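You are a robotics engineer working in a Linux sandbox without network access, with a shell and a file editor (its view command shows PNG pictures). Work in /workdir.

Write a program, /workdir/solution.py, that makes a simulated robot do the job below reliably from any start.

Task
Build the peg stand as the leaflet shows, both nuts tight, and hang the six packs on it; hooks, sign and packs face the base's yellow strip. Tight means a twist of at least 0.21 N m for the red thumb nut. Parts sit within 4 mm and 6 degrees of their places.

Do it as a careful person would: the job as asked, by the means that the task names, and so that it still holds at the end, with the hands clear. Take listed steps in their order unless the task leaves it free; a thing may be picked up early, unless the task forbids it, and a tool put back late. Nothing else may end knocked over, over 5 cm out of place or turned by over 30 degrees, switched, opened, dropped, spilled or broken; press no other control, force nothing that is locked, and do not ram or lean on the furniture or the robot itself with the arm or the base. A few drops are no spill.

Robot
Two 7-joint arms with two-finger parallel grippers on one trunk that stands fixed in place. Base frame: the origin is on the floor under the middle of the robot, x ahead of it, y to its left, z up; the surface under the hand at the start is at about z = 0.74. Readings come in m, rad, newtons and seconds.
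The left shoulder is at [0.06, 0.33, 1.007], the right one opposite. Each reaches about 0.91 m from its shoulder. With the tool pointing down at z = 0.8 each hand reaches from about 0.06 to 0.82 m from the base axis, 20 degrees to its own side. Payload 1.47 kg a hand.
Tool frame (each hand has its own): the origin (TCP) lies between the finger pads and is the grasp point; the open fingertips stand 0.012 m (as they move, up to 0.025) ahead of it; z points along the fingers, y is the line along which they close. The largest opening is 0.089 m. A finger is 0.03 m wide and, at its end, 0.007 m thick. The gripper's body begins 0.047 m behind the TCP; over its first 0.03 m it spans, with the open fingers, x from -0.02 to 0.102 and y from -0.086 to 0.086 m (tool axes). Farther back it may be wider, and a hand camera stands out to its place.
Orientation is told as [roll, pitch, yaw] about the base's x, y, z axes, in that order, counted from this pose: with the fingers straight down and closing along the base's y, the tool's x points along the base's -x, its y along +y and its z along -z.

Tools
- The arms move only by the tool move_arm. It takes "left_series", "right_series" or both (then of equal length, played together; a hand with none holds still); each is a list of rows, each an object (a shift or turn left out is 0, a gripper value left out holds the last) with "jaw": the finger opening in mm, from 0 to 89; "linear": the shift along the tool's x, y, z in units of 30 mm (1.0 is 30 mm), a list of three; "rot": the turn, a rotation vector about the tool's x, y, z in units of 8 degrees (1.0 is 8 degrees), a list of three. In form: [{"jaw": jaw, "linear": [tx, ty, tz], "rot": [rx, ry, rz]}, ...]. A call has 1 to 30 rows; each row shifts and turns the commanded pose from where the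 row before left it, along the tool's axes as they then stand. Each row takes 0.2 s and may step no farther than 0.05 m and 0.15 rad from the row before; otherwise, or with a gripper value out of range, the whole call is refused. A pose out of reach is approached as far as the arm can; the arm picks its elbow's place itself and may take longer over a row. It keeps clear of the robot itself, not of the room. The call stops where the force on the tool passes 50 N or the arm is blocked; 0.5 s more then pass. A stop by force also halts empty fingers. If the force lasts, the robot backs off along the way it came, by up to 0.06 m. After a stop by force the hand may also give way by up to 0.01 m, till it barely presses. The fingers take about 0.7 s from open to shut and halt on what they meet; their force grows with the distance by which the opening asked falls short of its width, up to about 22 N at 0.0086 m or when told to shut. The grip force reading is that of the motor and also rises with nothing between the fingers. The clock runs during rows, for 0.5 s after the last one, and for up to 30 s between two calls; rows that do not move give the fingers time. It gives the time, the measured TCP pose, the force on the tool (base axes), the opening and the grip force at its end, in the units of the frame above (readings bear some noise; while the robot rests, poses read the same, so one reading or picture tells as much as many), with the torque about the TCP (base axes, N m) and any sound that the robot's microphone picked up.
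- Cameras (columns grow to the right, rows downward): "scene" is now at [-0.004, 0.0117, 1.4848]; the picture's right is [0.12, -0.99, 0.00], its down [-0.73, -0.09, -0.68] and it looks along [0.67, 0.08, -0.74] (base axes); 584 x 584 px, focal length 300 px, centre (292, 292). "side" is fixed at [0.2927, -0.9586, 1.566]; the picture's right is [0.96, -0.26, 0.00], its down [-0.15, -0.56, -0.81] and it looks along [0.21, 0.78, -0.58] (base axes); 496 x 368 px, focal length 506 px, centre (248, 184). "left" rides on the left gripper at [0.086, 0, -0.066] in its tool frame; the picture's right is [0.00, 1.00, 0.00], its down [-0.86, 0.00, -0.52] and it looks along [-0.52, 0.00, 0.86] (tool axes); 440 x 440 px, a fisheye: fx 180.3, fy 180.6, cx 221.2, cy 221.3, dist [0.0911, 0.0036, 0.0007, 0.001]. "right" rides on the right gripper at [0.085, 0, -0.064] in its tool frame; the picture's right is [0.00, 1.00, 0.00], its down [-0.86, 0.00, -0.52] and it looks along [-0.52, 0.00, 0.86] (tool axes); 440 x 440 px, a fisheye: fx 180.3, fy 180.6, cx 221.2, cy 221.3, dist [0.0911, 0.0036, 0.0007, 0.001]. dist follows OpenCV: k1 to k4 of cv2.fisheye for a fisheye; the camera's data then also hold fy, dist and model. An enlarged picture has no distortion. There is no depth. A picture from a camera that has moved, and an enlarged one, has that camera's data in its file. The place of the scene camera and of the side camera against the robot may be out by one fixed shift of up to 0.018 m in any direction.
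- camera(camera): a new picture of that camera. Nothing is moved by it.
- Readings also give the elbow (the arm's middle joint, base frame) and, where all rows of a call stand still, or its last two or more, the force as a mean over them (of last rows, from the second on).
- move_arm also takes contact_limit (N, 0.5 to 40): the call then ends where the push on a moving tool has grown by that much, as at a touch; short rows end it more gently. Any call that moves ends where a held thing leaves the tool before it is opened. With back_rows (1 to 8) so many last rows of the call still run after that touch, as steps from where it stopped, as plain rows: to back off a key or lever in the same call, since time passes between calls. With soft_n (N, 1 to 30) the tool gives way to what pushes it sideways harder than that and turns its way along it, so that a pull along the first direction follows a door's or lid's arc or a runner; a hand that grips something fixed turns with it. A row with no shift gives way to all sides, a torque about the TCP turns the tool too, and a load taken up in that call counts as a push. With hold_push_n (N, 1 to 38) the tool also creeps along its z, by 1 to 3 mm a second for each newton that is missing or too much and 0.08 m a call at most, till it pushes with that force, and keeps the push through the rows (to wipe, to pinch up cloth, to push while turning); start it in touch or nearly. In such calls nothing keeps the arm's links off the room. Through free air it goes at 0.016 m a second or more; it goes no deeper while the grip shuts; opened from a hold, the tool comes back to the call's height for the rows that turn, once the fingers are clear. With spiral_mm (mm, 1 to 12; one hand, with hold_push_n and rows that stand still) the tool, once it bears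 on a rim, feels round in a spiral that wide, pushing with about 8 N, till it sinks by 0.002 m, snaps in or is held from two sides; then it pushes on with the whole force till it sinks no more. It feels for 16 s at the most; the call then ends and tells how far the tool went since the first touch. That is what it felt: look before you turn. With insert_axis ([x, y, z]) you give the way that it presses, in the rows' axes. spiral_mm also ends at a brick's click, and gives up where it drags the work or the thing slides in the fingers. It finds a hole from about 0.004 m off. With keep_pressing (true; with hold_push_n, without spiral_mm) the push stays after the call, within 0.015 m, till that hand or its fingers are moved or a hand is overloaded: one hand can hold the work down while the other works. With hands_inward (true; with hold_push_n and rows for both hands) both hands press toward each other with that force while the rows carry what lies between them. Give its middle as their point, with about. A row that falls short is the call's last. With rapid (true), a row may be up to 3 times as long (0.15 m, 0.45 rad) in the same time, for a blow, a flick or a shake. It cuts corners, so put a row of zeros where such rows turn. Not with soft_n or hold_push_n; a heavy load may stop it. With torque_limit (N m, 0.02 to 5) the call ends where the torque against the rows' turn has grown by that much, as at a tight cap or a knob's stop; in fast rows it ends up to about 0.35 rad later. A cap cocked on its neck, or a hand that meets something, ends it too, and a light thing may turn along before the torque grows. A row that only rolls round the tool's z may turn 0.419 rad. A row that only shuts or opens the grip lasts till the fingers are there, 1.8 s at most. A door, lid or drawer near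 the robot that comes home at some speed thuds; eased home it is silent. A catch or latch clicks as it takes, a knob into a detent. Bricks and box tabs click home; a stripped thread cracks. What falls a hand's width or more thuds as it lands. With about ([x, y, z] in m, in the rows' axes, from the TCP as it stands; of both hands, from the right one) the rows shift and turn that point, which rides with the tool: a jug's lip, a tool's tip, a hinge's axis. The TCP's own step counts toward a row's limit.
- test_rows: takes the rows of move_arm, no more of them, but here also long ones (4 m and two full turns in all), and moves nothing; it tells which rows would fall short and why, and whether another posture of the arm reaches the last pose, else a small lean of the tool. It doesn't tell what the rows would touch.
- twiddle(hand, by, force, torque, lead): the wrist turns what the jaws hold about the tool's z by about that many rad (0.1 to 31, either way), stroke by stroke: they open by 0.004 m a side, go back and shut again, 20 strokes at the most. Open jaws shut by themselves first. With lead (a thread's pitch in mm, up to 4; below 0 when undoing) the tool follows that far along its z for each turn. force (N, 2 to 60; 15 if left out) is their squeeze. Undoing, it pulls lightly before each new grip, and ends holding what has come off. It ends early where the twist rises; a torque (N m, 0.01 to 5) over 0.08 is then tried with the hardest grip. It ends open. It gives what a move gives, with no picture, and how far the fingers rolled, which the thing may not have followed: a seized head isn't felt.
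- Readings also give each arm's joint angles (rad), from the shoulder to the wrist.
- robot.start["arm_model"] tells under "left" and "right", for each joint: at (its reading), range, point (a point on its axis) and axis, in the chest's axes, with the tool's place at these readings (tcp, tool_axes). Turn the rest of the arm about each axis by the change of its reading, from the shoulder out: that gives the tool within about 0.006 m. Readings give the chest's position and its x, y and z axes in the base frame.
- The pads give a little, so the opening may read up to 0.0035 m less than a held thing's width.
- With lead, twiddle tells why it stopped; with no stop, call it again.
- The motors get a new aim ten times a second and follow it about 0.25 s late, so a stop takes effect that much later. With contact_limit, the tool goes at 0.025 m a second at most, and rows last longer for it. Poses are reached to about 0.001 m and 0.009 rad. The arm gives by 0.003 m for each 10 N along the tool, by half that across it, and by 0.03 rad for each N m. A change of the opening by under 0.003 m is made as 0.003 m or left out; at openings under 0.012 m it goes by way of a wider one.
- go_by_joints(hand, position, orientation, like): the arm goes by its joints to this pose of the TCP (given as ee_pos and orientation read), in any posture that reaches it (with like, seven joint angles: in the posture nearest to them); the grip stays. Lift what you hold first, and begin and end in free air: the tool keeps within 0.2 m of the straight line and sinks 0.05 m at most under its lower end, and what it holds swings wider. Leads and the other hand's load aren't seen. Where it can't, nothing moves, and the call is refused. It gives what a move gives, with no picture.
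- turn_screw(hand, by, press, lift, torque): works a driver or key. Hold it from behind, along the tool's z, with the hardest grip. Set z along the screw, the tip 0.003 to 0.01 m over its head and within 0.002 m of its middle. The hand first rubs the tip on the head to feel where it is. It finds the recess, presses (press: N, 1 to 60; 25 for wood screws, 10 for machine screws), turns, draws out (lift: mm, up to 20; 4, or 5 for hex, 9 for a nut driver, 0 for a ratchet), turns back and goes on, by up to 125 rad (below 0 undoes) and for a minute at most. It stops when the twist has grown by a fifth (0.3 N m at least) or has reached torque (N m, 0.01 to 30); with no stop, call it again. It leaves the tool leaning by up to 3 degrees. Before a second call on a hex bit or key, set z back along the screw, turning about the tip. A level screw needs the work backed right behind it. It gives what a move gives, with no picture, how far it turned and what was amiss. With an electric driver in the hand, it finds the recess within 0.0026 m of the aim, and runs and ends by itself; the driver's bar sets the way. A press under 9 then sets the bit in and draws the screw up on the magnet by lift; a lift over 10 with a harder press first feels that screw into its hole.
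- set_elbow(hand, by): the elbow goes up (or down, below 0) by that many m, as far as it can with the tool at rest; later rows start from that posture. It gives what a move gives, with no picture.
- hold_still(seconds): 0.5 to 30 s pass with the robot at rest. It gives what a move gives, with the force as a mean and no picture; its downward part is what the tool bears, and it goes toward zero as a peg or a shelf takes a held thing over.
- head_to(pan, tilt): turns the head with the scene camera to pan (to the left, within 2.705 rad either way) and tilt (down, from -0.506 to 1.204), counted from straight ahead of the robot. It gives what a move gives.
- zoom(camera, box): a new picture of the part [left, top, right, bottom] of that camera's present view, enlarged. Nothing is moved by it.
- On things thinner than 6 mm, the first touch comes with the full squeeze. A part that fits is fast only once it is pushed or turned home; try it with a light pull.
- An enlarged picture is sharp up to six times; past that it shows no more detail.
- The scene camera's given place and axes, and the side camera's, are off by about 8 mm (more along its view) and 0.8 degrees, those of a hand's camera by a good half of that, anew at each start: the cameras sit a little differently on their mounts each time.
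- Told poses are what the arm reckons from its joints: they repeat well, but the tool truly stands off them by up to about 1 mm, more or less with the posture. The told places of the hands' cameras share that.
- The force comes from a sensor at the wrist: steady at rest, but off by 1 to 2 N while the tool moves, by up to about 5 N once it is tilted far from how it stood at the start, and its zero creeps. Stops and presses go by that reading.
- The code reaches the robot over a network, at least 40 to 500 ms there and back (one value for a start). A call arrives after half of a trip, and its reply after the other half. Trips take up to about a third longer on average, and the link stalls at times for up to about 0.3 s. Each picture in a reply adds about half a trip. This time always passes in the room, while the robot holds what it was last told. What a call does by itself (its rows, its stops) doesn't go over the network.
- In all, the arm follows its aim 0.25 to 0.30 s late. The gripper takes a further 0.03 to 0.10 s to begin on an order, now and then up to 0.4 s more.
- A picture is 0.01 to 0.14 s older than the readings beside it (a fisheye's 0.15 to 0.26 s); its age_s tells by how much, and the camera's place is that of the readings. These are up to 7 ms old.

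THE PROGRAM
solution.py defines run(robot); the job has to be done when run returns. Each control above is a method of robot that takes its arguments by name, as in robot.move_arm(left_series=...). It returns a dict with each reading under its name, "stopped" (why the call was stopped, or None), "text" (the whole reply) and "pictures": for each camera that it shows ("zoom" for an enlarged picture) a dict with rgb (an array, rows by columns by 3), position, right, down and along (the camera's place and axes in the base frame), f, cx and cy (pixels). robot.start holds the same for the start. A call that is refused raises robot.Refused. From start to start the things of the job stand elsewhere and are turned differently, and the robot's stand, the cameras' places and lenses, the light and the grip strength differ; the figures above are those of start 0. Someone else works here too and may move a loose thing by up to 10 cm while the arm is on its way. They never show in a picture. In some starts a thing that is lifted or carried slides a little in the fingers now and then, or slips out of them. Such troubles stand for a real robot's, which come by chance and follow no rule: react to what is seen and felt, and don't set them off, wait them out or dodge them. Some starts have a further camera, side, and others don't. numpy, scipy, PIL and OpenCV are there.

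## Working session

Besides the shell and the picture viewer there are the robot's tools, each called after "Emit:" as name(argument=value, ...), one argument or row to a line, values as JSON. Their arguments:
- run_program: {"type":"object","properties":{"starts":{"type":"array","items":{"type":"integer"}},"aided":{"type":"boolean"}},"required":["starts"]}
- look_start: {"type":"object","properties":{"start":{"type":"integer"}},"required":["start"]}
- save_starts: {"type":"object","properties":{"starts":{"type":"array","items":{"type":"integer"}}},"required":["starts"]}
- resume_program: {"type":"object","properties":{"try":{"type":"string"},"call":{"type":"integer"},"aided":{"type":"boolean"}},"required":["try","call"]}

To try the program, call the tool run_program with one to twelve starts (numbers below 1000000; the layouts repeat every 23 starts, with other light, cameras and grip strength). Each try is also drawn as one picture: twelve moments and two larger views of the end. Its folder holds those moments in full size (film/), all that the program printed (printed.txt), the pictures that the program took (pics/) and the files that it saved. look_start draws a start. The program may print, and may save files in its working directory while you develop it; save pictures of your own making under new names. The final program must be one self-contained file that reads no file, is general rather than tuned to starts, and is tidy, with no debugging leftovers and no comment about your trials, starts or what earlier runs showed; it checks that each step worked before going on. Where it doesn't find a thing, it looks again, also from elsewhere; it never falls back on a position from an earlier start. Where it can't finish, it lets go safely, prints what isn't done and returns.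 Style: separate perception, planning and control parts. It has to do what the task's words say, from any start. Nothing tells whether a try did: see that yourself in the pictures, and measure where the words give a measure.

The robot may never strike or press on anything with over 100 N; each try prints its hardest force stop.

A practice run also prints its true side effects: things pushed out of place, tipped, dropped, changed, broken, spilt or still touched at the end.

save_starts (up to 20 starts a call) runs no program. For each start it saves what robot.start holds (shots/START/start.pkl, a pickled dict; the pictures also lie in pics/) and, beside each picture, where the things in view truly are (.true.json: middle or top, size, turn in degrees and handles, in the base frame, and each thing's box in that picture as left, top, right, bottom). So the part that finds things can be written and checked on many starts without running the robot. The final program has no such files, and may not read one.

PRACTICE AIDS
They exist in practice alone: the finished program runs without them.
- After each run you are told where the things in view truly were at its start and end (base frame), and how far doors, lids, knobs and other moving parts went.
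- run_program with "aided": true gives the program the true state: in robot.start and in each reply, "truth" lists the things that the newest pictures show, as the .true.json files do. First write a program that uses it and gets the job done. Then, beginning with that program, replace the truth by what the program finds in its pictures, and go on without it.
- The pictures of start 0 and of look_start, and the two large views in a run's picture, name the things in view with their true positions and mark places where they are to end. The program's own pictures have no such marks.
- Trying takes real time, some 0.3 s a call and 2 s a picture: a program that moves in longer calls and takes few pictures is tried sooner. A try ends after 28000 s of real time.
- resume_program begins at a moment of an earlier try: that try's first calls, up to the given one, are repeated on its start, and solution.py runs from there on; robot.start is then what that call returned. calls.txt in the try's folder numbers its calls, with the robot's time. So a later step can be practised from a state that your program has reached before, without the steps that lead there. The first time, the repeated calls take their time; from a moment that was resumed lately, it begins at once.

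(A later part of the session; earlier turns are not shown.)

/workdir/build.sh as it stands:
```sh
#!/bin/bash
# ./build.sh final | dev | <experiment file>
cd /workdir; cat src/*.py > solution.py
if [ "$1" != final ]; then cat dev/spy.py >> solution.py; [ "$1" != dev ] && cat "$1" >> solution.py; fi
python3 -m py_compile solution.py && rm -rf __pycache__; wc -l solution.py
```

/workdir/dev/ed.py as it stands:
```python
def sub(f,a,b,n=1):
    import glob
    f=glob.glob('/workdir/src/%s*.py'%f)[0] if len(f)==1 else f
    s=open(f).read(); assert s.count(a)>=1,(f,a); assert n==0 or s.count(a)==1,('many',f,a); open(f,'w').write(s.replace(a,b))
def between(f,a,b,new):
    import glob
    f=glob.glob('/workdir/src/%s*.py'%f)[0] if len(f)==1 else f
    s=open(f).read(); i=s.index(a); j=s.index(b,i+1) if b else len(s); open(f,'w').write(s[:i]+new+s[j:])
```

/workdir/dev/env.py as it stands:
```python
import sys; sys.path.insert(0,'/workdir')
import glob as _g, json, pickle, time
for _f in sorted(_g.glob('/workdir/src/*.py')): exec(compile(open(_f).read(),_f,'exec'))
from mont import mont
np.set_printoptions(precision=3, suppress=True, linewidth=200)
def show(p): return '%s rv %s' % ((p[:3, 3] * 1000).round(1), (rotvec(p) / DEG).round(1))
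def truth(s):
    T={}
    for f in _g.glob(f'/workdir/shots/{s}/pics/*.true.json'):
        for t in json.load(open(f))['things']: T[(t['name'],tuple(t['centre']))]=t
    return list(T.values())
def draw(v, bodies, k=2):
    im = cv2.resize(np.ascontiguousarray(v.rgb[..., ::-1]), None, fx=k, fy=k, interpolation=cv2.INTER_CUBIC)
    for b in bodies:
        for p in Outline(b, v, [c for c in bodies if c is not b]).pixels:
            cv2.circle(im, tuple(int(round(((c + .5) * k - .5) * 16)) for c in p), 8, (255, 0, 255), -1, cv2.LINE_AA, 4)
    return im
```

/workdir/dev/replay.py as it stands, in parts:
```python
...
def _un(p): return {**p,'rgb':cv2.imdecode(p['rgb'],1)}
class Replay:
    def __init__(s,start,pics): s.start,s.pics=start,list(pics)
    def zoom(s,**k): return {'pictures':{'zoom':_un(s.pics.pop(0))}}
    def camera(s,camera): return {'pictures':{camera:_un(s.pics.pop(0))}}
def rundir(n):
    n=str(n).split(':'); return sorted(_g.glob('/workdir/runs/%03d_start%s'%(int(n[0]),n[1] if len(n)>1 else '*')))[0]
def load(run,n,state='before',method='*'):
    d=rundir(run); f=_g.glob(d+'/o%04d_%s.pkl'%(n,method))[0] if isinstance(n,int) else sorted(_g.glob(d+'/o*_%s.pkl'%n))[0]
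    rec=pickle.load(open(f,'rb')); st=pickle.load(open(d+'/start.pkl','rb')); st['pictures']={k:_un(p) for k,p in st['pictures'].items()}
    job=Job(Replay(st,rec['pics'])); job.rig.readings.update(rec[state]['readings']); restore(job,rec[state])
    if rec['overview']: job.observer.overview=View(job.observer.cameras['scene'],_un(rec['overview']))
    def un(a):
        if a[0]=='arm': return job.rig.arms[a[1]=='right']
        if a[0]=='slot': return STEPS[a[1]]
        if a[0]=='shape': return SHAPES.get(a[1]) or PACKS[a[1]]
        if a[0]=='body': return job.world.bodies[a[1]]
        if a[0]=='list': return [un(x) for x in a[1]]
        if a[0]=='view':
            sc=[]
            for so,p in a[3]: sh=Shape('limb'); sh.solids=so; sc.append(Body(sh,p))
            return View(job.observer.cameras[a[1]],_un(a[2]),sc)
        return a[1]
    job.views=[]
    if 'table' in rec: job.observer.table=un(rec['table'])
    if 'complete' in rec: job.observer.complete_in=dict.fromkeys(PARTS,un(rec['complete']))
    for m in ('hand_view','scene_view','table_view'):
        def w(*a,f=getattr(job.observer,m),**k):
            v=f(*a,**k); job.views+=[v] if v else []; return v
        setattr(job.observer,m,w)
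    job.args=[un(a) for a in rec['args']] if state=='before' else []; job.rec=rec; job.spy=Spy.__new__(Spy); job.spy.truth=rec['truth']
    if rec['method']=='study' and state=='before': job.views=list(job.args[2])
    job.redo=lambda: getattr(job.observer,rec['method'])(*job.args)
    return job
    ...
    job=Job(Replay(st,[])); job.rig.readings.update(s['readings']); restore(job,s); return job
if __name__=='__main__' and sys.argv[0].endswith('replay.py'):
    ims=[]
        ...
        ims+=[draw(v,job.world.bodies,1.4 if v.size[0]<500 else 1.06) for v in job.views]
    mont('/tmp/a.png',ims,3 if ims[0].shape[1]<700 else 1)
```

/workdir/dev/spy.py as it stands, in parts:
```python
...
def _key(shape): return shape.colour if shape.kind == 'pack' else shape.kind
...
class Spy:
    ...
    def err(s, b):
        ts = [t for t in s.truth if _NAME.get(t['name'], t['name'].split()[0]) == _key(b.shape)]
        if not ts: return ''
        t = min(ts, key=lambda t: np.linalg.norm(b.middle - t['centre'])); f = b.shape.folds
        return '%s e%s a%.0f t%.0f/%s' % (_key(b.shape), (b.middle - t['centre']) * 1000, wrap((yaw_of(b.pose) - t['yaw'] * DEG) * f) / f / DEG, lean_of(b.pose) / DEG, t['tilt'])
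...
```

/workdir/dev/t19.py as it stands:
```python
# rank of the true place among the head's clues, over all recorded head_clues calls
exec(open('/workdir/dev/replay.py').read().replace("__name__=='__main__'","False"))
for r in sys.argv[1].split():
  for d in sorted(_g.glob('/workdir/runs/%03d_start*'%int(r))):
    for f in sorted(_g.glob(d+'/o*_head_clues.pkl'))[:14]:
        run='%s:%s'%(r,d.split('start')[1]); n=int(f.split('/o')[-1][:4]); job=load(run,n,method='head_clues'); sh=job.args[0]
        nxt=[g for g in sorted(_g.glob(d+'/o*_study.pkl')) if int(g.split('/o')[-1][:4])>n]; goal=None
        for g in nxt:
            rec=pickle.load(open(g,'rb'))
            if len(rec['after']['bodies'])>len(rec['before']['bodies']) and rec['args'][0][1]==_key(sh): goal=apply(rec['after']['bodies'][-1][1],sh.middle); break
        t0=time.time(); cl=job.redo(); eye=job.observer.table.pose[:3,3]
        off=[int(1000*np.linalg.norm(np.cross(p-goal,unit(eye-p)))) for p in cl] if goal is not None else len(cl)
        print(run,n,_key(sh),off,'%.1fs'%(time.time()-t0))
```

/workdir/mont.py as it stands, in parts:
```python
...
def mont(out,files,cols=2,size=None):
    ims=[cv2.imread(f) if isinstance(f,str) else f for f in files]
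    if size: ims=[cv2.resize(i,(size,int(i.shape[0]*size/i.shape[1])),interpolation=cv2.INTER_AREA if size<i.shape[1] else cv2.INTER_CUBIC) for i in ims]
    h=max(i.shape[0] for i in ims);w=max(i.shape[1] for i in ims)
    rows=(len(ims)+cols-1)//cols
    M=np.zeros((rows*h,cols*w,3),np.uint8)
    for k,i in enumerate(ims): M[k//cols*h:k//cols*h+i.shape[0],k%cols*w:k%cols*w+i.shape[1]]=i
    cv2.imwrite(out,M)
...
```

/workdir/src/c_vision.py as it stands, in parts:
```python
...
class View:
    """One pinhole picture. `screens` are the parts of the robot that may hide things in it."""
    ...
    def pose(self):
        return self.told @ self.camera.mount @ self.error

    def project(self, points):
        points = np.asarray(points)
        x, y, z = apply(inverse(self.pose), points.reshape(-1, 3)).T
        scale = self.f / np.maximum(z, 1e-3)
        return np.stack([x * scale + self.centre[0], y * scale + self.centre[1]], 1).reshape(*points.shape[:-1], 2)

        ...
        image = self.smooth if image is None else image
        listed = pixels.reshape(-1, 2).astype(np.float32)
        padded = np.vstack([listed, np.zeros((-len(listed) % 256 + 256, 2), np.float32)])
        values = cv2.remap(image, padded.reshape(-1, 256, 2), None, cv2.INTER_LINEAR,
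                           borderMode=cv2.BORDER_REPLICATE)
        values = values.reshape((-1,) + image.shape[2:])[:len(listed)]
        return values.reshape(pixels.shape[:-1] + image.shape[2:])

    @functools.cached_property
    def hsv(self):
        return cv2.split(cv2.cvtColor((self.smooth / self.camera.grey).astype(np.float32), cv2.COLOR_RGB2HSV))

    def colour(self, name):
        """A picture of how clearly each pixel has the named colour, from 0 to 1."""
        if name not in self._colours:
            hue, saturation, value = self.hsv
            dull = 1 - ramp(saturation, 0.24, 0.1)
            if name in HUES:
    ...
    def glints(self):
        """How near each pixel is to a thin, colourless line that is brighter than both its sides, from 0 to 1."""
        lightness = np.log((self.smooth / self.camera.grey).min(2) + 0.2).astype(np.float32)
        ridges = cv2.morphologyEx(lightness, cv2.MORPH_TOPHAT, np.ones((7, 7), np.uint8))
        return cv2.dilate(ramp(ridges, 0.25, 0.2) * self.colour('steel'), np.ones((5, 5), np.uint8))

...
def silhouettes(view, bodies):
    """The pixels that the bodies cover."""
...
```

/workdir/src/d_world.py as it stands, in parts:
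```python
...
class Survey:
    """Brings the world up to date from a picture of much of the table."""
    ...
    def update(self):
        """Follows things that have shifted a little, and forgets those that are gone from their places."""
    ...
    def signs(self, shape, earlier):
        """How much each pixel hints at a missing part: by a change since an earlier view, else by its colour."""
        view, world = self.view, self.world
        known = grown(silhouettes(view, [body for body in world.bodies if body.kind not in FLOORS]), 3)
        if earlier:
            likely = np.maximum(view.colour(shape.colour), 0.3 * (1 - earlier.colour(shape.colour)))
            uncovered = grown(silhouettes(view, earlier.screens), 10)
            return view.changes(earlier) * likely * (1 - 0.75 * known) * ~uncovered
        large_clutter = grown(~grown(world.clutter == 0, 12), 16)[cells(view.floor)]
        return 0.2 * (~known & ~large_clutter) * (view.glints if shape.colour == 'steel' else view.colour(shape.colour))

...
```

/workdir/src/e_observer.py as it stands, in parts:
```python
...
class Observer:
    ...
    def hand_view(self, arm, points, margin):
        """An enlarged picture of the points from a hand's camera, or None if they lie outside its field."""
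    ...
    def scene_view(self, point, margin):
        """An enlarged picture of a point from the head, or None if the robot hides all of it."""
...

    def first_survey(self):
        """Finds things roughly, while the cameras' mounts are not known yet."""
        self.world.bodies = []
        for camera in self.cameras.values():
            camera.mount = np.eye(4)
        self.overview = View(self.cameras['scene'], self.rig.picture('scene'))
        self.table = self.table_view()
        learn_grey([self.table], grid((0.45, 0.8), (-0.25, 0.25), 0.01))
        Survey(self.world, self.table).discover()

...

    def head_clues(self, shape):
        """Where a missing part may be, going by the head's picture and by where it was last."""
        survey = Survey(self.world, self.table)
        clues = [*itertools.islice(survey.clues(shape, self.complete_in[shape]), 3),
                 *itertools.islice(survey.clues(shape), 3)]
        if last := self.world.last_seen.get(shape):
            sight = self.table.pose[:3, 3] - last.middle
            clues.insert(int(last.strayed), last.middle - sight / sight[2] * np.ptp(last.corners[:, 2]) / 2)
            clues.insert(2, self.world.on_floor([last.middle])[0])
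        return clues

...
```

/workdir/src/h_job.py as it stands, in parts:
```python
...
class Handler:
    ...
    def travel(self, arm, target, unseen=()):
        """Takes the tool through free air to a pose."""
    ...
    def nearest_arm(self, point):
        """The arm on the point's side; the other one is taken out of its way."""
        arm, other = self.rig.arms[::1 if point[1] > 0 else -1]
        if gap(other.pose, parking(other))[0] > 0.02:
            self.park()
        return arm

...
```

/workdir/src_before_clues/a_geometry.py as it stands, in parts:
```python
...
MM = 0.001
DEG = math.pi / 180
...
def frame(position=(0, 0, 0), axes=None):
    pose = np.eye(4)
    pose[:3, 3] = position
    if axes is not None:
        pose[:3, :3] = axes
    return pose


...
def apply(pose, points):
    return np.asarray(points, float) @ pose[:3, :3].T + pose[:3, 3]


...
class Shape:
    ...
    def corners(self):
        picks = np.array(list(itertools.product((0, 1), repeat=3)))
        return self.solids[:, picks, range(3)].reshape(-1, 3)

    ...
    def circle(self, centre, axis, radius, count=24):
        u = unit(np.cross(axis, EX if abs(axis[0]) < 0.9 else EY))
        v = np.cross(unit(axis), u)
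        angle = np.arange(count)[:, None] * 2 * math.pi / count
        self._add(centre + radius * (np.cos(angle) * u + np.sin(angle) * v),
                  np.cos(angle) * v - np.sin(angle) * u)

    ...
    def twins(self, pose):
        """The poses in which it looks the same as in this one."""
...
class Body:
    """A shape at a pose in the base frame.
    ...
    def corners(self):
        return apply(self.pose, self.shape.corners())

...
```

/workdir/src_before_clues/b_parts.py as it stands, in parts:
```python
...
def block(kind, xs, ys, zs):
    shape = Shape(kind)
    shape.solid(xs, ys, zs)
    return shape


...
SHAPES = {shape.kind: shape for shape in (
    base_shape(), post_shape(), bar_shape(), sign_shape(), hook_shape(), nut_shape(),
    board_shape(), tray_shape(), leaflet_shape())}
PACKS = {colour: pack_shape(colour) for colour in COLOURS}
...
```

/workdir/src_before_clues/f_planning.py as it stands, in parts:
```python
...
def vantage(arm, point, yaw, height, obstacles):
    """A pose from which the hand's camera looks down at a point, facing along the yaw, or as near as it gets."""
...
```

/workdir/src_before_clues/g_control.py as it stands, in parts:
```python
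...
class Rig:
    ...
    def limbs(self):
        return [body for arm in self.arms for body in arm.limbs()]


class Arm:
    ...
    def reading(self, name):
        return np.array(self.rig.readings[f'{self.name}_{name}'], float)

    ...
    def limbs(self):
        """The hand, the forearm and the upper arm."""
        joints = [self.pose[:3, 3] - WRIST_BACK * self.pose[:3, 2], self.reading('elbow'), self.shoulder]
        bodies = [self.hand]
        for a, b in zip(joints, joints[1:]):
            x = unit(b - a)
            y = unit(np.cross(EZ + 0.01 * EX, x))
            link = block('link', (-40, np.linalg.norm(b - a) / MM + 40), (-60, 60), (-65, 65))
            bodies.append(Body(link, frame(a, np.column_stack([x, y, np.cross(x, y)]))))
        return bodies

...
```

```bash
cd /workdir && cat > /tmp/e2.py <<'EOF'
exec(open('dev/ed.py').read())
between('h', '        arm, size = self.nearest_arm(point)', '                views.append(self.observer.hand_view(arm, aim, margin))', '''        arm, size, tall = self.nearest_arm(point), shape.radius / MM, np.ptp(shape.corners()[:, 2])
        aside, sight = (-size, size), self.observer.table.pose[:3, 3] - point
        unseen = [Body(block('unseen', aside, aside, (0, max(tall / MM, min(1.3 * size, 90)))), frame(point))]
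        aim, margin = point + 0.35 * tall * sight / sight[2], shape.radius + 0.03 + 0.2 * tall
        views, height = [self.observer.scene_view(aim, margin)], 0.09 + 0.7 * shape.radius
        for yaw in np.array([90, 0, 270]) * DEG:
            with contextlib.suppress(Mishap):
                self.travel(arm, vantage(arm, aim, arm.sign * yaw, height, self.world.bodies + unseen), unseen)
''')
EOF
python3 /tmp/e2.py && ./build.sh dev && nproc && (python3 dev/t19.py "29" 2>&1 | cut -c1-100)
```

```text
2825 solution.py
2
29:418 34 nut [1, 36, 22] 0.2s
29:418 46 nut [2, 22] 0.2s
29:418 113 post [11, 146, 89, 428, 209, 425, 421, 360] 0.3s
29:418 209 hook [15, 148, 233, 430, 182, 928, 881, 453] 0.2s
29:418 242 hook [8, 123, 167, 182, 62, 928, 881, 146] 0.3s
29:418 334 hook [4, 388, 11, 386, 403, 931, 884, 145] 0.3s
29:418 370 hook [334, 399, 329, 367, 28, 528, 522, 21] 0.3s
29:418 419 hook [274, 256, 254, 755, 726, 4] 0.2s
29:418 574 sign [7, 18, 15, 186, 184, 24] 0.3s
29:418 643 nut [0, 0, 4, 23, 435, 1, 22, 25] 0.2s
29:418 713 nut [3, 247, 102, 441, 23, 5, 21] 0.2s
29:418 770 nut [0, 3, 4, 439, 451, 5, 21] 0.3s
29:418 806 nut [0, 2, 7, 450, 463, 2] 0.3s
29:418 842 nut [3, 0, 3, 449, 461, 0, 25, 23] 0.2s
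29:419 34 nut [0, 352, 21] 0.2s
29:419 47 nut [2] 0.3s
29:419 170 hook [276, 74, 13, 8, 260, 719, 689, 4] 0.3s
29:419 244 hook [8, 297, 176, 555, 45, 579, 5, 571] 0.3s
29:419 279 hook [369, 164, 13, 394, 343, 616, 585, 14] 0.3s
29:419 410 hook [6, 465, 7, 28, 435, 440, 440, 21] 0.2s
29:419 503 hook [1, 184, 3, 15, 479, 437, 437, 5] 0.2s
29:419 538 hook [4, 617, 4, 25, 592, 626, 612, 25] 0.4s
29:419 601 sign [12, 89, 17, 171, 193, 17] 0.5s
29:419 737 green [1, 284, 106, 71, 314, 8, 65] 0.2s
29:419 810 pink [8, 110, 85, 225, 425, 13] 0.2s
29:419 923 green [19, 401, 31, 15] 0.2s
29:420 34 nut [1, 95] 0.2s
29:420 45 nut [2] 0.2s
29:420 86 sign [14, 18, 15, 476, 332, 23] 0.2s
29:420 123 sign [4, 30, 16, 197, 427, 5, 475] 0.2s
29:420 208 post [29, 44, 87, 217, 87, 312, 299, 240] 0.2s
29:420 460 post [28, 44, 87, 216, 88, 311, 298, 251] 0.2s
29:420 715 post [27, 44, 87, 216, 89, 311, 298, 245] 0.2s
29:420 983 post [29, 44, 87, 216, 87, 311, 299, 251] 0.2s
29:420 1224 post [28, 44, 87, 216, 88, 311, 298, 251] 0.2s
29:420 1463 post [29, 44, 87, 216, 87, 311, 298, 245] 0.2s
29:420 1710 post [28, 44, 87, 216, 88, 311, 298, 245] 0.2s
29:420 1977 post [27, 44, 87, 216, 89, 311, 298, 245] 0.2s
29:420 2167 post [21, 12, 45, 113, 418, 418, 353] 0.2s
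29:420 2355 hook [15, 172, 81, 46, 87, 675, 721, 641] 0.2s
29:421 34 nut [2, 146] 0.1s
29:421 46 nut [1] 0.1s
29:421 210 hook [6, 84, 16, 676, 189, 251] 0.2s
29:421 272 hook [25, 132, 11, 25, 36, 769, 10, 296] 0.2s
29:421 429 nut [0, 0, 4, 25, 25, 1] 0.1s
29:421 502 green [23, 47, 25, 57, 123, 25] 0.2s
29:421 623 green [1, 26, 6] 0.2s
29:423 34 nut [2, 201, 20] 0.2s
29:423 46 nut [2, 21, 24] 0.2s
29:423 154 bar [0, 344, 98, 24, 359, 385, 490, 333] 0.3s
29:423 327 nut [0, 204, 7, 187, 164, 1, 24, 22] 0.2s
29:423 362 nut [1, 2, 8, 391, 403, 1] 0.1s
29:423 400 nut [0, 0, 4, 459, 471, 1, 22] 0.1s
29:426 34 nut [1, 213] 0.1s
29:426 46 nut [2] 0.1s
29:426 84 sign [42, 32, 24, 750, 263, 40, 264] 0.3s
29:426 197 bar [22, 200, 41, 231, 190, 508, 141, 323] 0.3s
29:426 266 hook [22, 192, 68, 40, 84, 813, 846, 782] 0.2s
29:426 301 hook [13, 48, 161, 230, 114, 817, 859, 752] 0.2s
29:426 395 hook [4, 3, 5, 320, 58, 454, 501, 442] 0.2s
29:426 433 hook [2, 24, 6, 283, 36, 495, 541, 476] 0.2s
29:426 529 nut [0, 1, 3, 384, 25, 2] 0.1s
29:426 594 nut [0, 11, 8, 14, 1] 0.1s
29:426 636 nut [2, 1, 4, 295, 314, 2] 0.1s
29:426 768 blue [20, 6, 29, 211, 73, 8, 438, 420] 0.2s
29:426 843 green [20, 5, 29, 252, 73, 7] 0.2s
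```

```bash
cd /workdir && cat > dev/t17.py <<'EOF'
exec(open('/workdir/dev/replay.py').read().replace("__name__=='__main__'","False"))
ims=[]
for a in sys.argv[1:]:
    run,n=a.split('/'); job=load(run,int(n),method='head_clues'); o=job.observer; sh=job.args[0]
    sg=Survey(job.world,o.table).signs(sh,o.complete_in[sh]); 
    cl=job.redo(); print([list(map(int,p*1000)) for p in cl])
    im=o.table.rgb.copy()
    for k,p in enumerate(cl): cv2.putText(im,str(k),tuple(map(int,o.table.project(p))),0,.6,(255,0,255),2)
    ims+=[np.hstack([im, np.dstack([sg*255]*3).astype(np.uint8)])[:470]]
import PIL.Image; im=np.vstack(ims); PIL.Image.fromarray(im).resize((im.shape[1]*2//3,im.shape[0]*2//3)).save('/tmp/a.png')
EOF
python3 dev/t17.py 29:418/370 29:418/419 29:419/170 29:419/279; grep -E "head_clues|study" runs/029_start418/log.txt | cut -c1-150 | sed -n '/o0370/,/o0574/p'; grep -E "head_clues|study" runs/029_start419/log.txt | cut -c1-150 | sed -n '/o0170/,/o0410/p'
```

```text
[[688, 414, 739], [324, 562, 740], [678, 408, 740], [299, 501, 740], [304, 70, 740], [409, -614, 740], [629, -627, 740], [312, 70, 740]]
[[324, 562, 740], [299, 501, 740], [267, 445, 740], [409, -614, 740], [629, -627, 740], [503, 321, 753]]
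[[264, 498, 740], [463, 289, 874], [455, 284, 752], [481, 292, 752], [245, 441, 740], [412, -613, 741], [643, -619, 740], [475, 292, 752]]
[[289, 516, 740], [472, 142, 957], [463, 139, 740], [319, 577, 740], [265, 458, 740], [413, -615, 740], [641, -617, 740], [461, 159, 740]]
 o0370 head_clues 0.2s hook [[688, 414, 739], [324, 562, 740], [299, 501, 740], [306, 70, 740], [267, 445, 740]] lack ['hook'] 
 o0383 study 6.5s hook at [688.4 414.  739.9]: False lack ['hook'] 
 o0394 study 4.6s hook at [324.8 562.1 740. ]: False lack ['hook'] 
 o0407 study 6.0s hook at [299.5 501.5 740. ]: False lack ['hook'] 
 o0419 study 5.8s hook at [306.   70.4 740. ]: True lack ['hook'] hook e[-0.3 -0.4  0.2] a-108 t96/90
 o0419 head_clues 0.1s hook [[324, 562, 740], [299, 501, 740], [267, 445, 740], [353, 625, 740]] lack ['hook'] 
 o0431 study 6.4s hook at [324.8 562.1 740. ]: False lack ['hook'] 
 o0444 study 6.1s hook at [299.5 501.5 740. ]: False lack ['hook'] 
 o0456 study 4.5s hook at [267.1 445.3 740. ]: False lack ['hook'] 
 o0467 study 4.3s hook at [353.6 625.6 740. ]: False lack ['hook'] 
 o0483 study 5.3s hook at [499.5 310.6 752. ]: True  hook e[ 1.4 -0.1  1.2] a0 t2/1
 o0574 head_clues 0.2s sign [[438, 40, 740], [436, 20, 777], [411, -153, 740], [429, 234, 752]] lack ['sign'] 
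 o0170 head_clues 0.2s hook [[264, 498, 740], [463, 289, 874], [412, -613, 741], [478, 292, 752], [643, -619, 740]] lack ['hook'] 
 o0182 study 4.8s hook at [264.1 498.  740. ]: False lack ['hook'] 
 o0194 study 4.5s hook at [463.1 289.4 874.3]: False lack ['hook'] 
 o0208 study 4.3s hook at [ 412.6 -613.7  742. ]: False lack ['hook'] 
 o0222 study 4.4s hook at [478.8 292.8 752. ]: True  hook e[-0.  -1.   0.9] a0 t1/0
 o0244 head_clues 0.2s hook [[321, 146, 740], [512, 65, 956], [279, -529, 740], [412, -614, 740], [280, 104, 740]] lack ['hook'] 
 o0256 study 4.5s hook at [321.  146.7 740. ]: True  hook e[ 0.3 -1.5 -1.5] a0 t178/180
 o0279 head_clues 0.2s hook [[289, 516, 740], [472, 142, 957], [319, 577, 740], [265, 458, 740], [437, 135, 740]] lack ['hook'] 
 o0291 study 4.9s hook at [289.7 516.9 740. ]: False lack ['hook'] 
 o0304 study 5.1s hook at [472.6 142.3 957.9]: False lack ['hook'] 
 o0316 study 4.9s hook at [319.2 577.8 740. ]: False lack ['hook'] 
 o0328 study 5.5s hook at [265.6 458.5 740. ]: False lack ['hook'] 
 o0340 study 5.7s hook at [437.9 135.1 740. ]: True  hook e[-1.  -0.8  0.2] a1 t22/20
 o0410 head_clues 0.2s hook [[324, -31, 738], [283, 512, 740], [294, -39, 740], [259, 454, 740], [308, 572, 740]] lack ['hook'] 
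```

View /tmp/a.png

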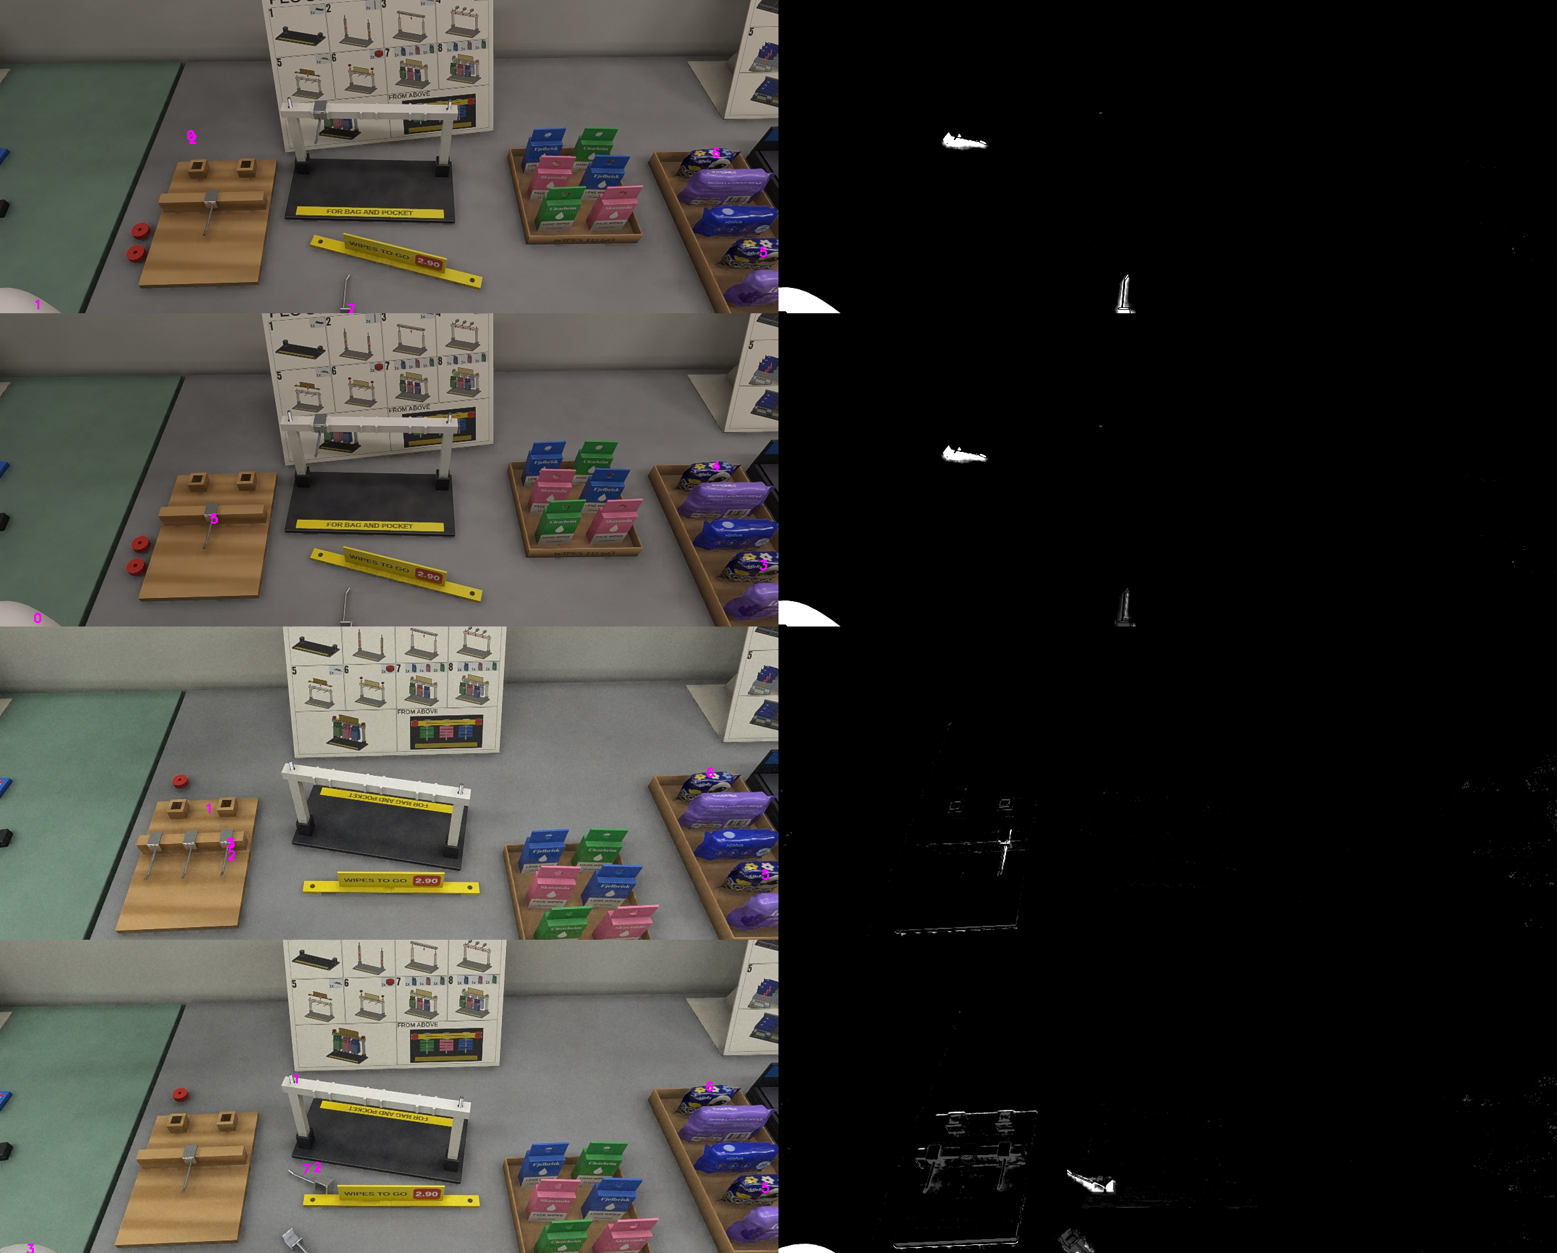

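```bash
cd /workdir && cat > /tmp/t.py <<'EOF'
exec(open('/workdir/dev/replay.py').read().replace("__name__=='__main__'","False"))
ims=[]
for run in ('29:418','29:420'):
    job=load(run,'first_survey','after'); v=View(job.observer.cameras['scene'],_un(job.rec['pics'][0]))
    st=pickle.load(open(rundir(run)+'/start.pkl','rb'))
    v0=View(job.observer.cameras['scene'],_un(st['pictures']['scene']))
    for view,rd in ((v,job.rig.readings.copy()),(v0,st)):
        job.rig.readings.update(rd)
        im=np.ascontiguousarray(view.rgb[...,::-1])
        for b in job.rig.limbs():
            m=silhouettes(view,[b]).astype(np.uint8); cs,_=cv2.findContours(m,cv2.RETR_LIST,cv2.CHAIN_APPROX_NONE); cv2.drawContours(im,cs,-1,(255,0,255),1)
        for a in job.rig.arms: cv2.circle(im,tuple(map(int,view.project(a.reading('elbow')))),4,(0,0,255),-1); print(a.reading('elbow'),a.shoulder,a.joints)
        ims.append(im)
mont('/tmp/a.png',ims,2)
EOF
python3 /tmp/t.py
```

```text
[0.1 0.4 1.3] [0.1 0.3 1. ] [-0.4 -0.  -0.1  1.8 -0.   1.4 -2.1]
[ 0.1 -0.4  1.3] [ 0.1 -0.3  1. ] [-0.4 -0.  -0.1  1.8 -0.   1.4 -2.1]
[0.  0.4 1.3] [0.1 0.3 1. ] [ 1.1 -0.4 -0.4  2.1 -0.2  1.4 -2.4]
[ 0.1 -0.5  1.3] [ 0.1 -0.3  1. ] [ 1.4 -0.6 -0.8  2.2 -0.4  1.4 -2.4]
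[0.1 0.4 1.3] [0.1 0.3 1. ] [-0.3 -0.  -0.2  1.8 -0.   1.4 -2.1]
[ 0.1 -0.4  1.3] [ 0.1 -0.3  1. ] [-0.5 -0.  -0.   1.8 -0.   1.4 -2.1]
[0.  0.4 1.3] [0.1 0.3 1. ] [ 0.7 -0.3 -0.2  2.1 -0.1  1.3 -2.7]
[ 0.1 -0.5  1.3] [ 0.1 -0.3  1. ] [ 1.4 -0.6 -0.8  2.2 -0.4  1.4 -2.4]
```

View /tmp/a.png

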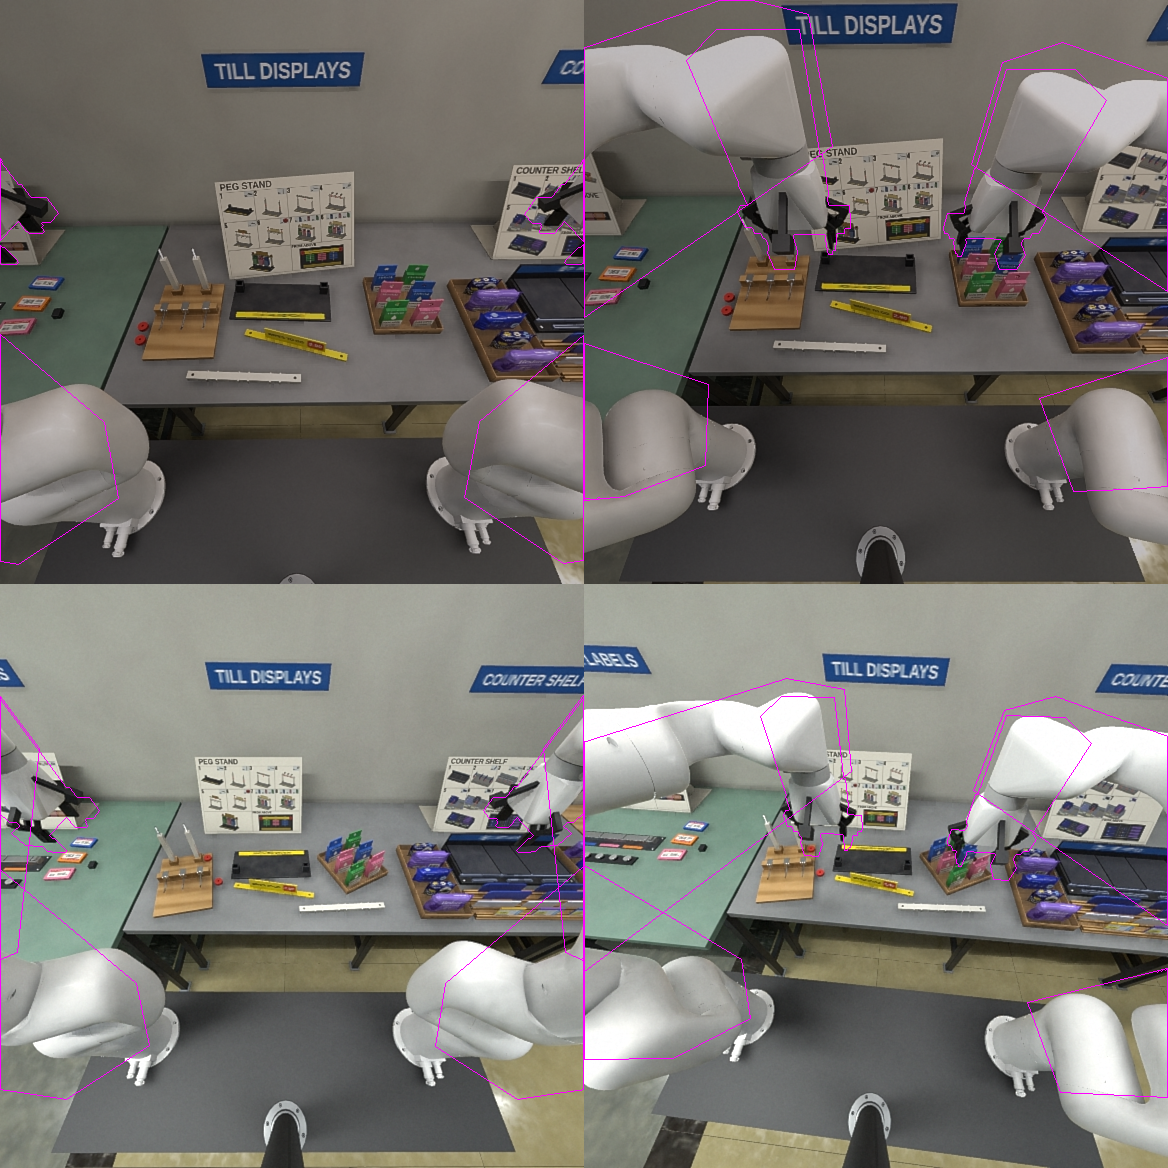

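```bash
cd /workdir && cat > /tmp/e3.py <<'EOF'
exec(open('dev/ed.py').read())
sub('g', '''"""The hand, the forearm and the upper arm."""''', '''"""The hand, the shoulder, the forearm and the upper arm."""''')
sub('g', "        bodies = [self.hand]\n", "        bodies = [self.hand, Body(block('shoulder', (-80, 100), (-95, 95), (-60, 75)), frame(self.shoulder))]\n")
sub('d', "likely = np.maximum(view.colour(shape.colour), 0.3 * (1 - earlier.colour(shape.colour)))", "likely = np.maximum(view.traces(shape), 0.3 * (1 - earlier.traces(shape)))")
sub('d', "(view.glints if shape.colour == 'steel' else view.colour(shape.colour))", "view.traces(shape)")
sub('c', '''    @functools.cached_property
    def floor(self):''', '''    def traces(self, shape):
        """What gives a part away: its colour or, as steel is as grey as the table, its glints."""
        return self.glints if shape.colour == 'steel' else self.colour(shape.colour)

    @functools.cached_property
    def floor(self):''')
EOF
python3 /tmp/e3.py && python3 /tmp/t.py >/dev/null
```

```text
(no output)
```

View /tmp/a.png

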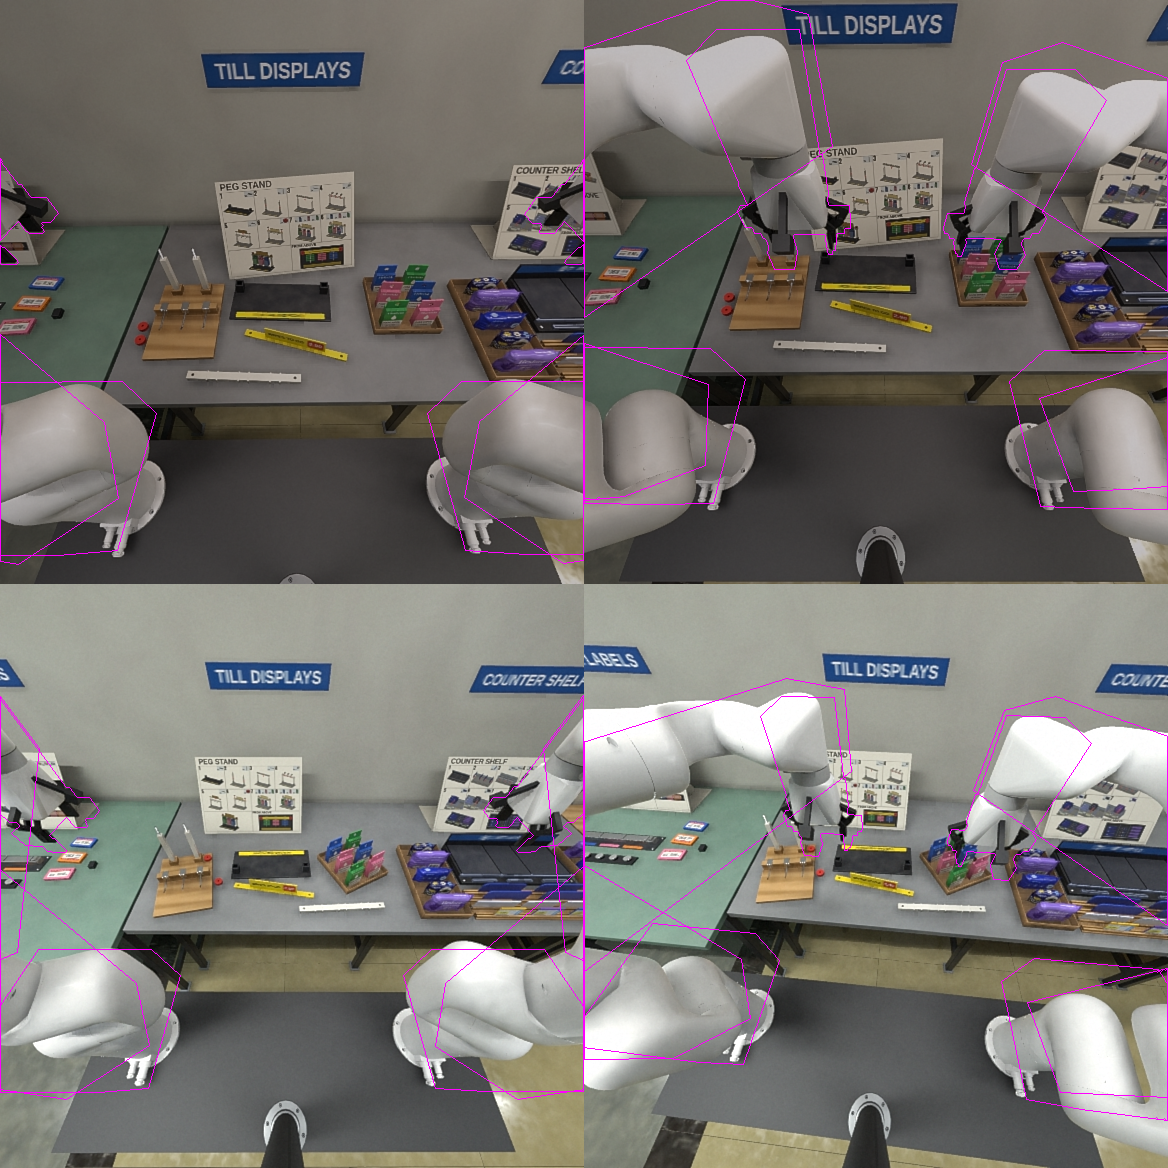

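```bash
cd /workdir && sed -i "s/t0=time.time(); cl=job.redo()/for v in (job.observer.table,job.observer.complete_in[sh]): v.screens+=[b for b in job.rig.limbs() if b.kind=='shoulder']\n        t0=time.time(); cl=job.redo()/" dev/t19.py && python3 dev/t19.py "29" 2>&1 | cut -c1-100 | grep -v " nut "
```

```text
29:418 113 post [11, 146, 89, 429, 209, 425, 360, 518] 0.3s
29:418 209 hook [14, 148, 233, 165, 165, 928, 881, 453] 0.3s
29:418 242 hook [165, 123, 167, 165, 7, 928, 881, 146] 0.3s
29:418 334 hook [4, 387, 11, 365, 931, 884, 145] 0.3s
29:418 370 hook [334, 26, 329, 412, 337, 528, 522, 21] 0.3s
29:418 419 hook [281, 125, 297, 755, 726, 4] 0.3s
29:418 574 sign [7, 18, 15, 186, 184, 24] 0.3s
29:419 170 hook [4, 74, 13, 129, 120, 719, 689, 4] 0.3s
29:419 244 hook [5, 297, 176, 256, 48, 579, 5, 571] 0.2s
29:419 279 hook [13, 164, 13, 142, 142, 616, 585, 14] 0.2s
29:419 410 hook [6, 26, 7, 324, 324, 440, 440, 21] 0.2s
29:419 503 hook [1, 13, 3, 186, 39, 437, 437, 5] 0.3s
29:419 538 hook [4, 28, 4, 619, 60, 626, 612, 25] 0.2s
29:419 601 sign [12, 89, 17, 171, 193, 17] 0.3s
29:419 737 green [1, 284, 106, 71, 75, 8, 65] 0.2s
29:419 810 pink [8, 110, 85, 225, 427, 13] 0.2s
29:419 923 green [19, 15, 31] 0.2s
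29:420 86 sign [14, 18, 15, 476, 332, 23] 0.3s
29:420 123 sign [4, 30, 16, 197, 427, 5, 475] 0.3s
29:420 208 post [29, 44, 87, 217, 87, 312, 299, 240] 0.3s
29:420 460 post [28, 44, 87, 216, 88, 311, 298, 251] 0.2s
29:420 715 post [27, 44, 87, 216, 89, 311, 298, 245] 0.3s
29:420 983 post [29, 44, 87, 216, 87, 311, 299, 251] 0.2s
29:420 1224 post [28, 44, 87, 216, 88, 311, 298, 251] 0.2s
29:420 1463 post [29, 44, 87, 216, 87, 311, 298, 245] 0.2s
29:420 1710 post [28, 44, 87, 216, 88, 311, 298, 245] 0.2s
29:420 1977 post [27, 44, 87, 216, 89, 311, 298, 245] 0.2s
29:420 2167 post [21, 12, 45, 113, 418, 418, 353] 0.2s
29:420 2355 hook [4, 172, 81, 57, 95, 675, 721, 641] 0.2s
29:421 210 hook [4, 84, 16, 676, 189, 251] 0.2s
29:421 272 hook [3, 132, 11, 59, 65, 769, 10, 296] 0.2s
29:421 502 green [23, 47, 25, 57, 123, 25] 0.2s
29:421 623 green [1, 26, 6] 0.2s
29:423 154 bar [0, 344, 98, 24, 359, 385, 490, 333] 0.3s
29:426 84 sign [42, 32, 24, 750, 263, 40, 264] 0.3s
29:426 197 bar [22, 200, 41, 231, 190, 508, 141, 323] 0.3s
29:426 266 hook [16, 192, 68, 75, 75, 813, 846, 782] 0.2s
29:426 301 hook [9, 48, 161, 106, 210, 817, 859, 752] 0.3s
29:426 395 hook [4, 1, 5, 320, 61, 454, 501, 442] 0.3s
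29:426 433 hook [2, 23, 6, 283, 37, 495, 541, 476] 0.2s
29:426 768 blue [20, 6, 29, 211, 73, 8, 438, 420] 0.2s
29:426 843 green [20, 5, 29, 252, 73, 7] 0.2s
```

```bash
cd /workdir && cat > dev/t20.py <<'EOF'
# regress studies of a run: old result vs new result
exec(open('/workdir/dev/replay.py').read().replace("__name__=='__main__'","False"))
_ap=any_pose
def any_pose(*a,**k):
    global LAST; LAST=_ap(*a,**k); return LAST
for run in sys.argv[1:]:
    for f in sorted(_g.glob(rundir(run)+'/o*_study.pkl')):
        n=int(f.split('/o')[-1][:4]); rec=pickle.load(open(f,'rb')); sh=SHAPES.get(rec['args'][0][1]) or PACKS[rec['args'][0][1]]
        was=len(rec['after']['bodies'])>len(rec['before']['bodies'])
        if not was and not (run=='29:420' and n in (233,296,317,2886,2922,2935,3031,3176)): continue
        if was and sh.kind=='nut' and n<70: continue
        job=load(run,n,method='study'); t0=time.process_time(); out=job.redo(); b,m=LAST
        old=Body(sh,rec['after']['bodies'][-1][1])
        d=min(np.abs(apply(t,sh.corners())-b.corners).max() for t in sh.twins(old.pose))*1000 if was else -1
        print(run,n,was,bool(out),'m%.2f'%m,'diff %.1f'%d,job.spy.err(b) if d>3 or d<0 else _key(sh),'| old',job.spy.err(old) if d>3 else '','%.0fs'%(time.process_time()-t0),flush=True)
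EOF
(OMP_NUM_THREADS=1 timeout 560 python3 dev/t20.py 29:420 29:421 29:423 > /tmp/r1.txt 2>&1 &) ; OMP_NUM_THREADS=1 timeout 560 python3 dev/t20.py 29:418 29:419 29:426 > /tmp/r2.txt 2>&1; sleep 5; cat /tmp/r1.txt /tmp/r2.txt | cut -c1-150
```

```text
29:420 99 True True m0.74 diff 3.9 sign e[-2.2 -0.5  4.4] a-1 t4/0 | old sign e[-2.3 -0.1  4.2] a-1 t5/0 10s
29:420 135 True True m0.75 diff 0.0 sign | old  11s
29:420 233 False False m0.40 diff -1.0 post e[ 0.6  0.1 19.1] a-1 t0/0 | old  11s
29:420 296 False False m0.31 diff -1.0 post e[-132.2   20.2  -76.1] a-9 t93/0 | old  11s
29:420 317 False False m0.26 diff -1.0 post e[-142.2  -74.5  -64.8] a3 t86/0 | old  8s
29:420 2116 True True m0.54 diff 2.8 post | old  9s
29:420 2215 True True m0.49 diff 2.5 post | old  10s
29:420 2368 True True m0.63 diff 2.8 hook | old  6s
29:420 2406 True True m0.54 diff 0.0 hook | old  6s
29:420 2438 True True m0.54 diff 3.6 hook e[0.7 0.5 0. ] a-1 t2/0 | old hook e[-0.4  0.9  2.2] a-2 t4/0 6s
29:420 2475 True True m0.52 diff 1.5 hook | old  8s
29:420 2562 True True m0.86 diff 0.0 nut | old  11s
29:420 2628 True True m0.87 diff 1.1 nut | old  9s
29:420 2886 False True m0.49 diff -1.0 blue e[ 3.   1.1 -1.3] a179 t168/0 | old  12s
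29:420 2922 False False m0.28 diff -1.0 blue e[-25.   -6.3   3.9] a-177 t33/0 | old  13s
29:420 2935 False False m0.16 diff -1.0 blue e[-43.7  56.9   3.9] a-11 t134/0 | old  10s
29:420 3031 False False m0.38 diff -1.0 blue e[23.  -7.2  8.1] a176 t25/0 | old  12s
29:420 3614 True True m0.48 diff 19.5 blue e[13.1 -2.6  0.7] a-180 t11/0 | old blue e[9.2 0.6 4.7] a176 t21/0 10s
29:420 3638 True True m0.75 diff 0.1 blue | old  10s
29:421 223 True True m0.81 diff 0.1 hook | old  9s
29:421 284 True True m0.64 diff 3.2 hook e[ 0.9 -0.4  2.2] a0 t25/25 | old hook e[ 0.2 -1.5  3. ] a0 t22/25 7s
29:421 442 True True m0.92 diff 0.0 nut | old  8s
29:421 514 True True m0.72 diff 0.1 green | old  10s
29:421 635 True True m0.70 diff 0.0 green | old  13s
29:423 166 True True m0.46 diff 0.0 bar | old  8s
29:423 339 True True m0.90 diff 0.3 nut | old  9s
29:423 374 True True m0.92 diff 0.6 nut | old  10s
29:423 412 True True m0.83 diff 0.0 nut | old  11s
29:418 126 True True m0.74 diff 0.2 post | old  8s
29:418 221 True True m0.52 diff 3.2 hook e[0.8 0.3 0.3] a1 t177/180 | old hook e[ 0.6 -1.3  0.7] a0 t178/180 5s
29:418 280 True True m0.58 diff 0.1 hook | old  6s
29:418 346 True True m0.49 diff 0.0 hook | old  8s
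29:418 419 True True m0.56 diff 3.6 hook e[-0.4 -0.9  0.9] a76 t80/90 | old hook e[-0.3 -0.4  0.2] a-108 t96/90 7s
29:418 483 True True m0.62 diff 1.2 hook | old  7s
29:418 587 True True m0.83 diff 5.0 sign e[ 0.7 -0.2  0.2] a0 t0/0 | old sign e[-0.4 -0.3  3.3] a0 t3/0 10s
29:418 656 True True m0.83 diff 0.0 nut | old  10s
29:418 726 True True m0.64 diff 1.9 nut | old  11s
29:418 783 True True m0.65 diff 0.0 nut | old  8s
29:418 819 True True m0.77 diff 0.1 nut | old  9s
29:418 854 True True m0.81 diff 0.0 nut | old  11s
29:418 1070 True True m0.67 diff 0.1 green | old  11s
29:418 1083 True True m0.69 diff 1.1 green | old  12s
29:418 1210 True True m0.60 diff 0.6 green | old  14s
29:418 1262 True True m0.70 diff 0.3 green | old  10s
29:419 222 True True m0.65 diff 1.9 hook | old  7s
29:419 256 True True m0.54 diff 1.0 hook | old  8s
29:419 340 True True m0.58 diff 1.6 hook | old  7s
29:419 422 True True m0.56 diff 0.0 hook | old  6s
29:419 515 True True m0.51 diff 0.0 hook | old  6s
29:419 550 True True m0.52 diff 0.0 hook | old  8s
29:419 614 True True m0.80 diff 0.4 sign | old  13s
29:419 749 True True m0.65 diff 0.1 green | old  8s
29:419 822 True True m0.61 diff 0.0 pink | old  12s
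29:419 935 True True m0.61 diff 3.0 green | old  13s
29:426 95 True True m0.74 diff 2.0 sign | old  10s
29:426 209 True True m0.71 diff 0.1 bar | old  8s
29:426 278 True True m0.56 diff 5.2 hook e[ 0.8 -1.8 -1.2] a1 t2/0 | old hook e[ 0.9 -0.   1.3] a0 t3/0 8s
29:426 314 True True m0.56 diff 2.7 hook | old  7s
29:426 407 True True m0.64 diff 2.5 hook | old  6s
29:426 445 True True m0.53 diff 0.0 hook | old  6s
29:426 542 True True m0.68 diff 0.0 nut | old  11s
29:426 606 True True m0.76 diff 0.2 nut | old  11s
29:426 649 True True m0.73 diff 0.0 nut | old  8s
29:426 780 True True m0.72 diff 2.1 blue | old  12s
29:426 855 True True m0.58 diff 2.8 green | old  13s
```

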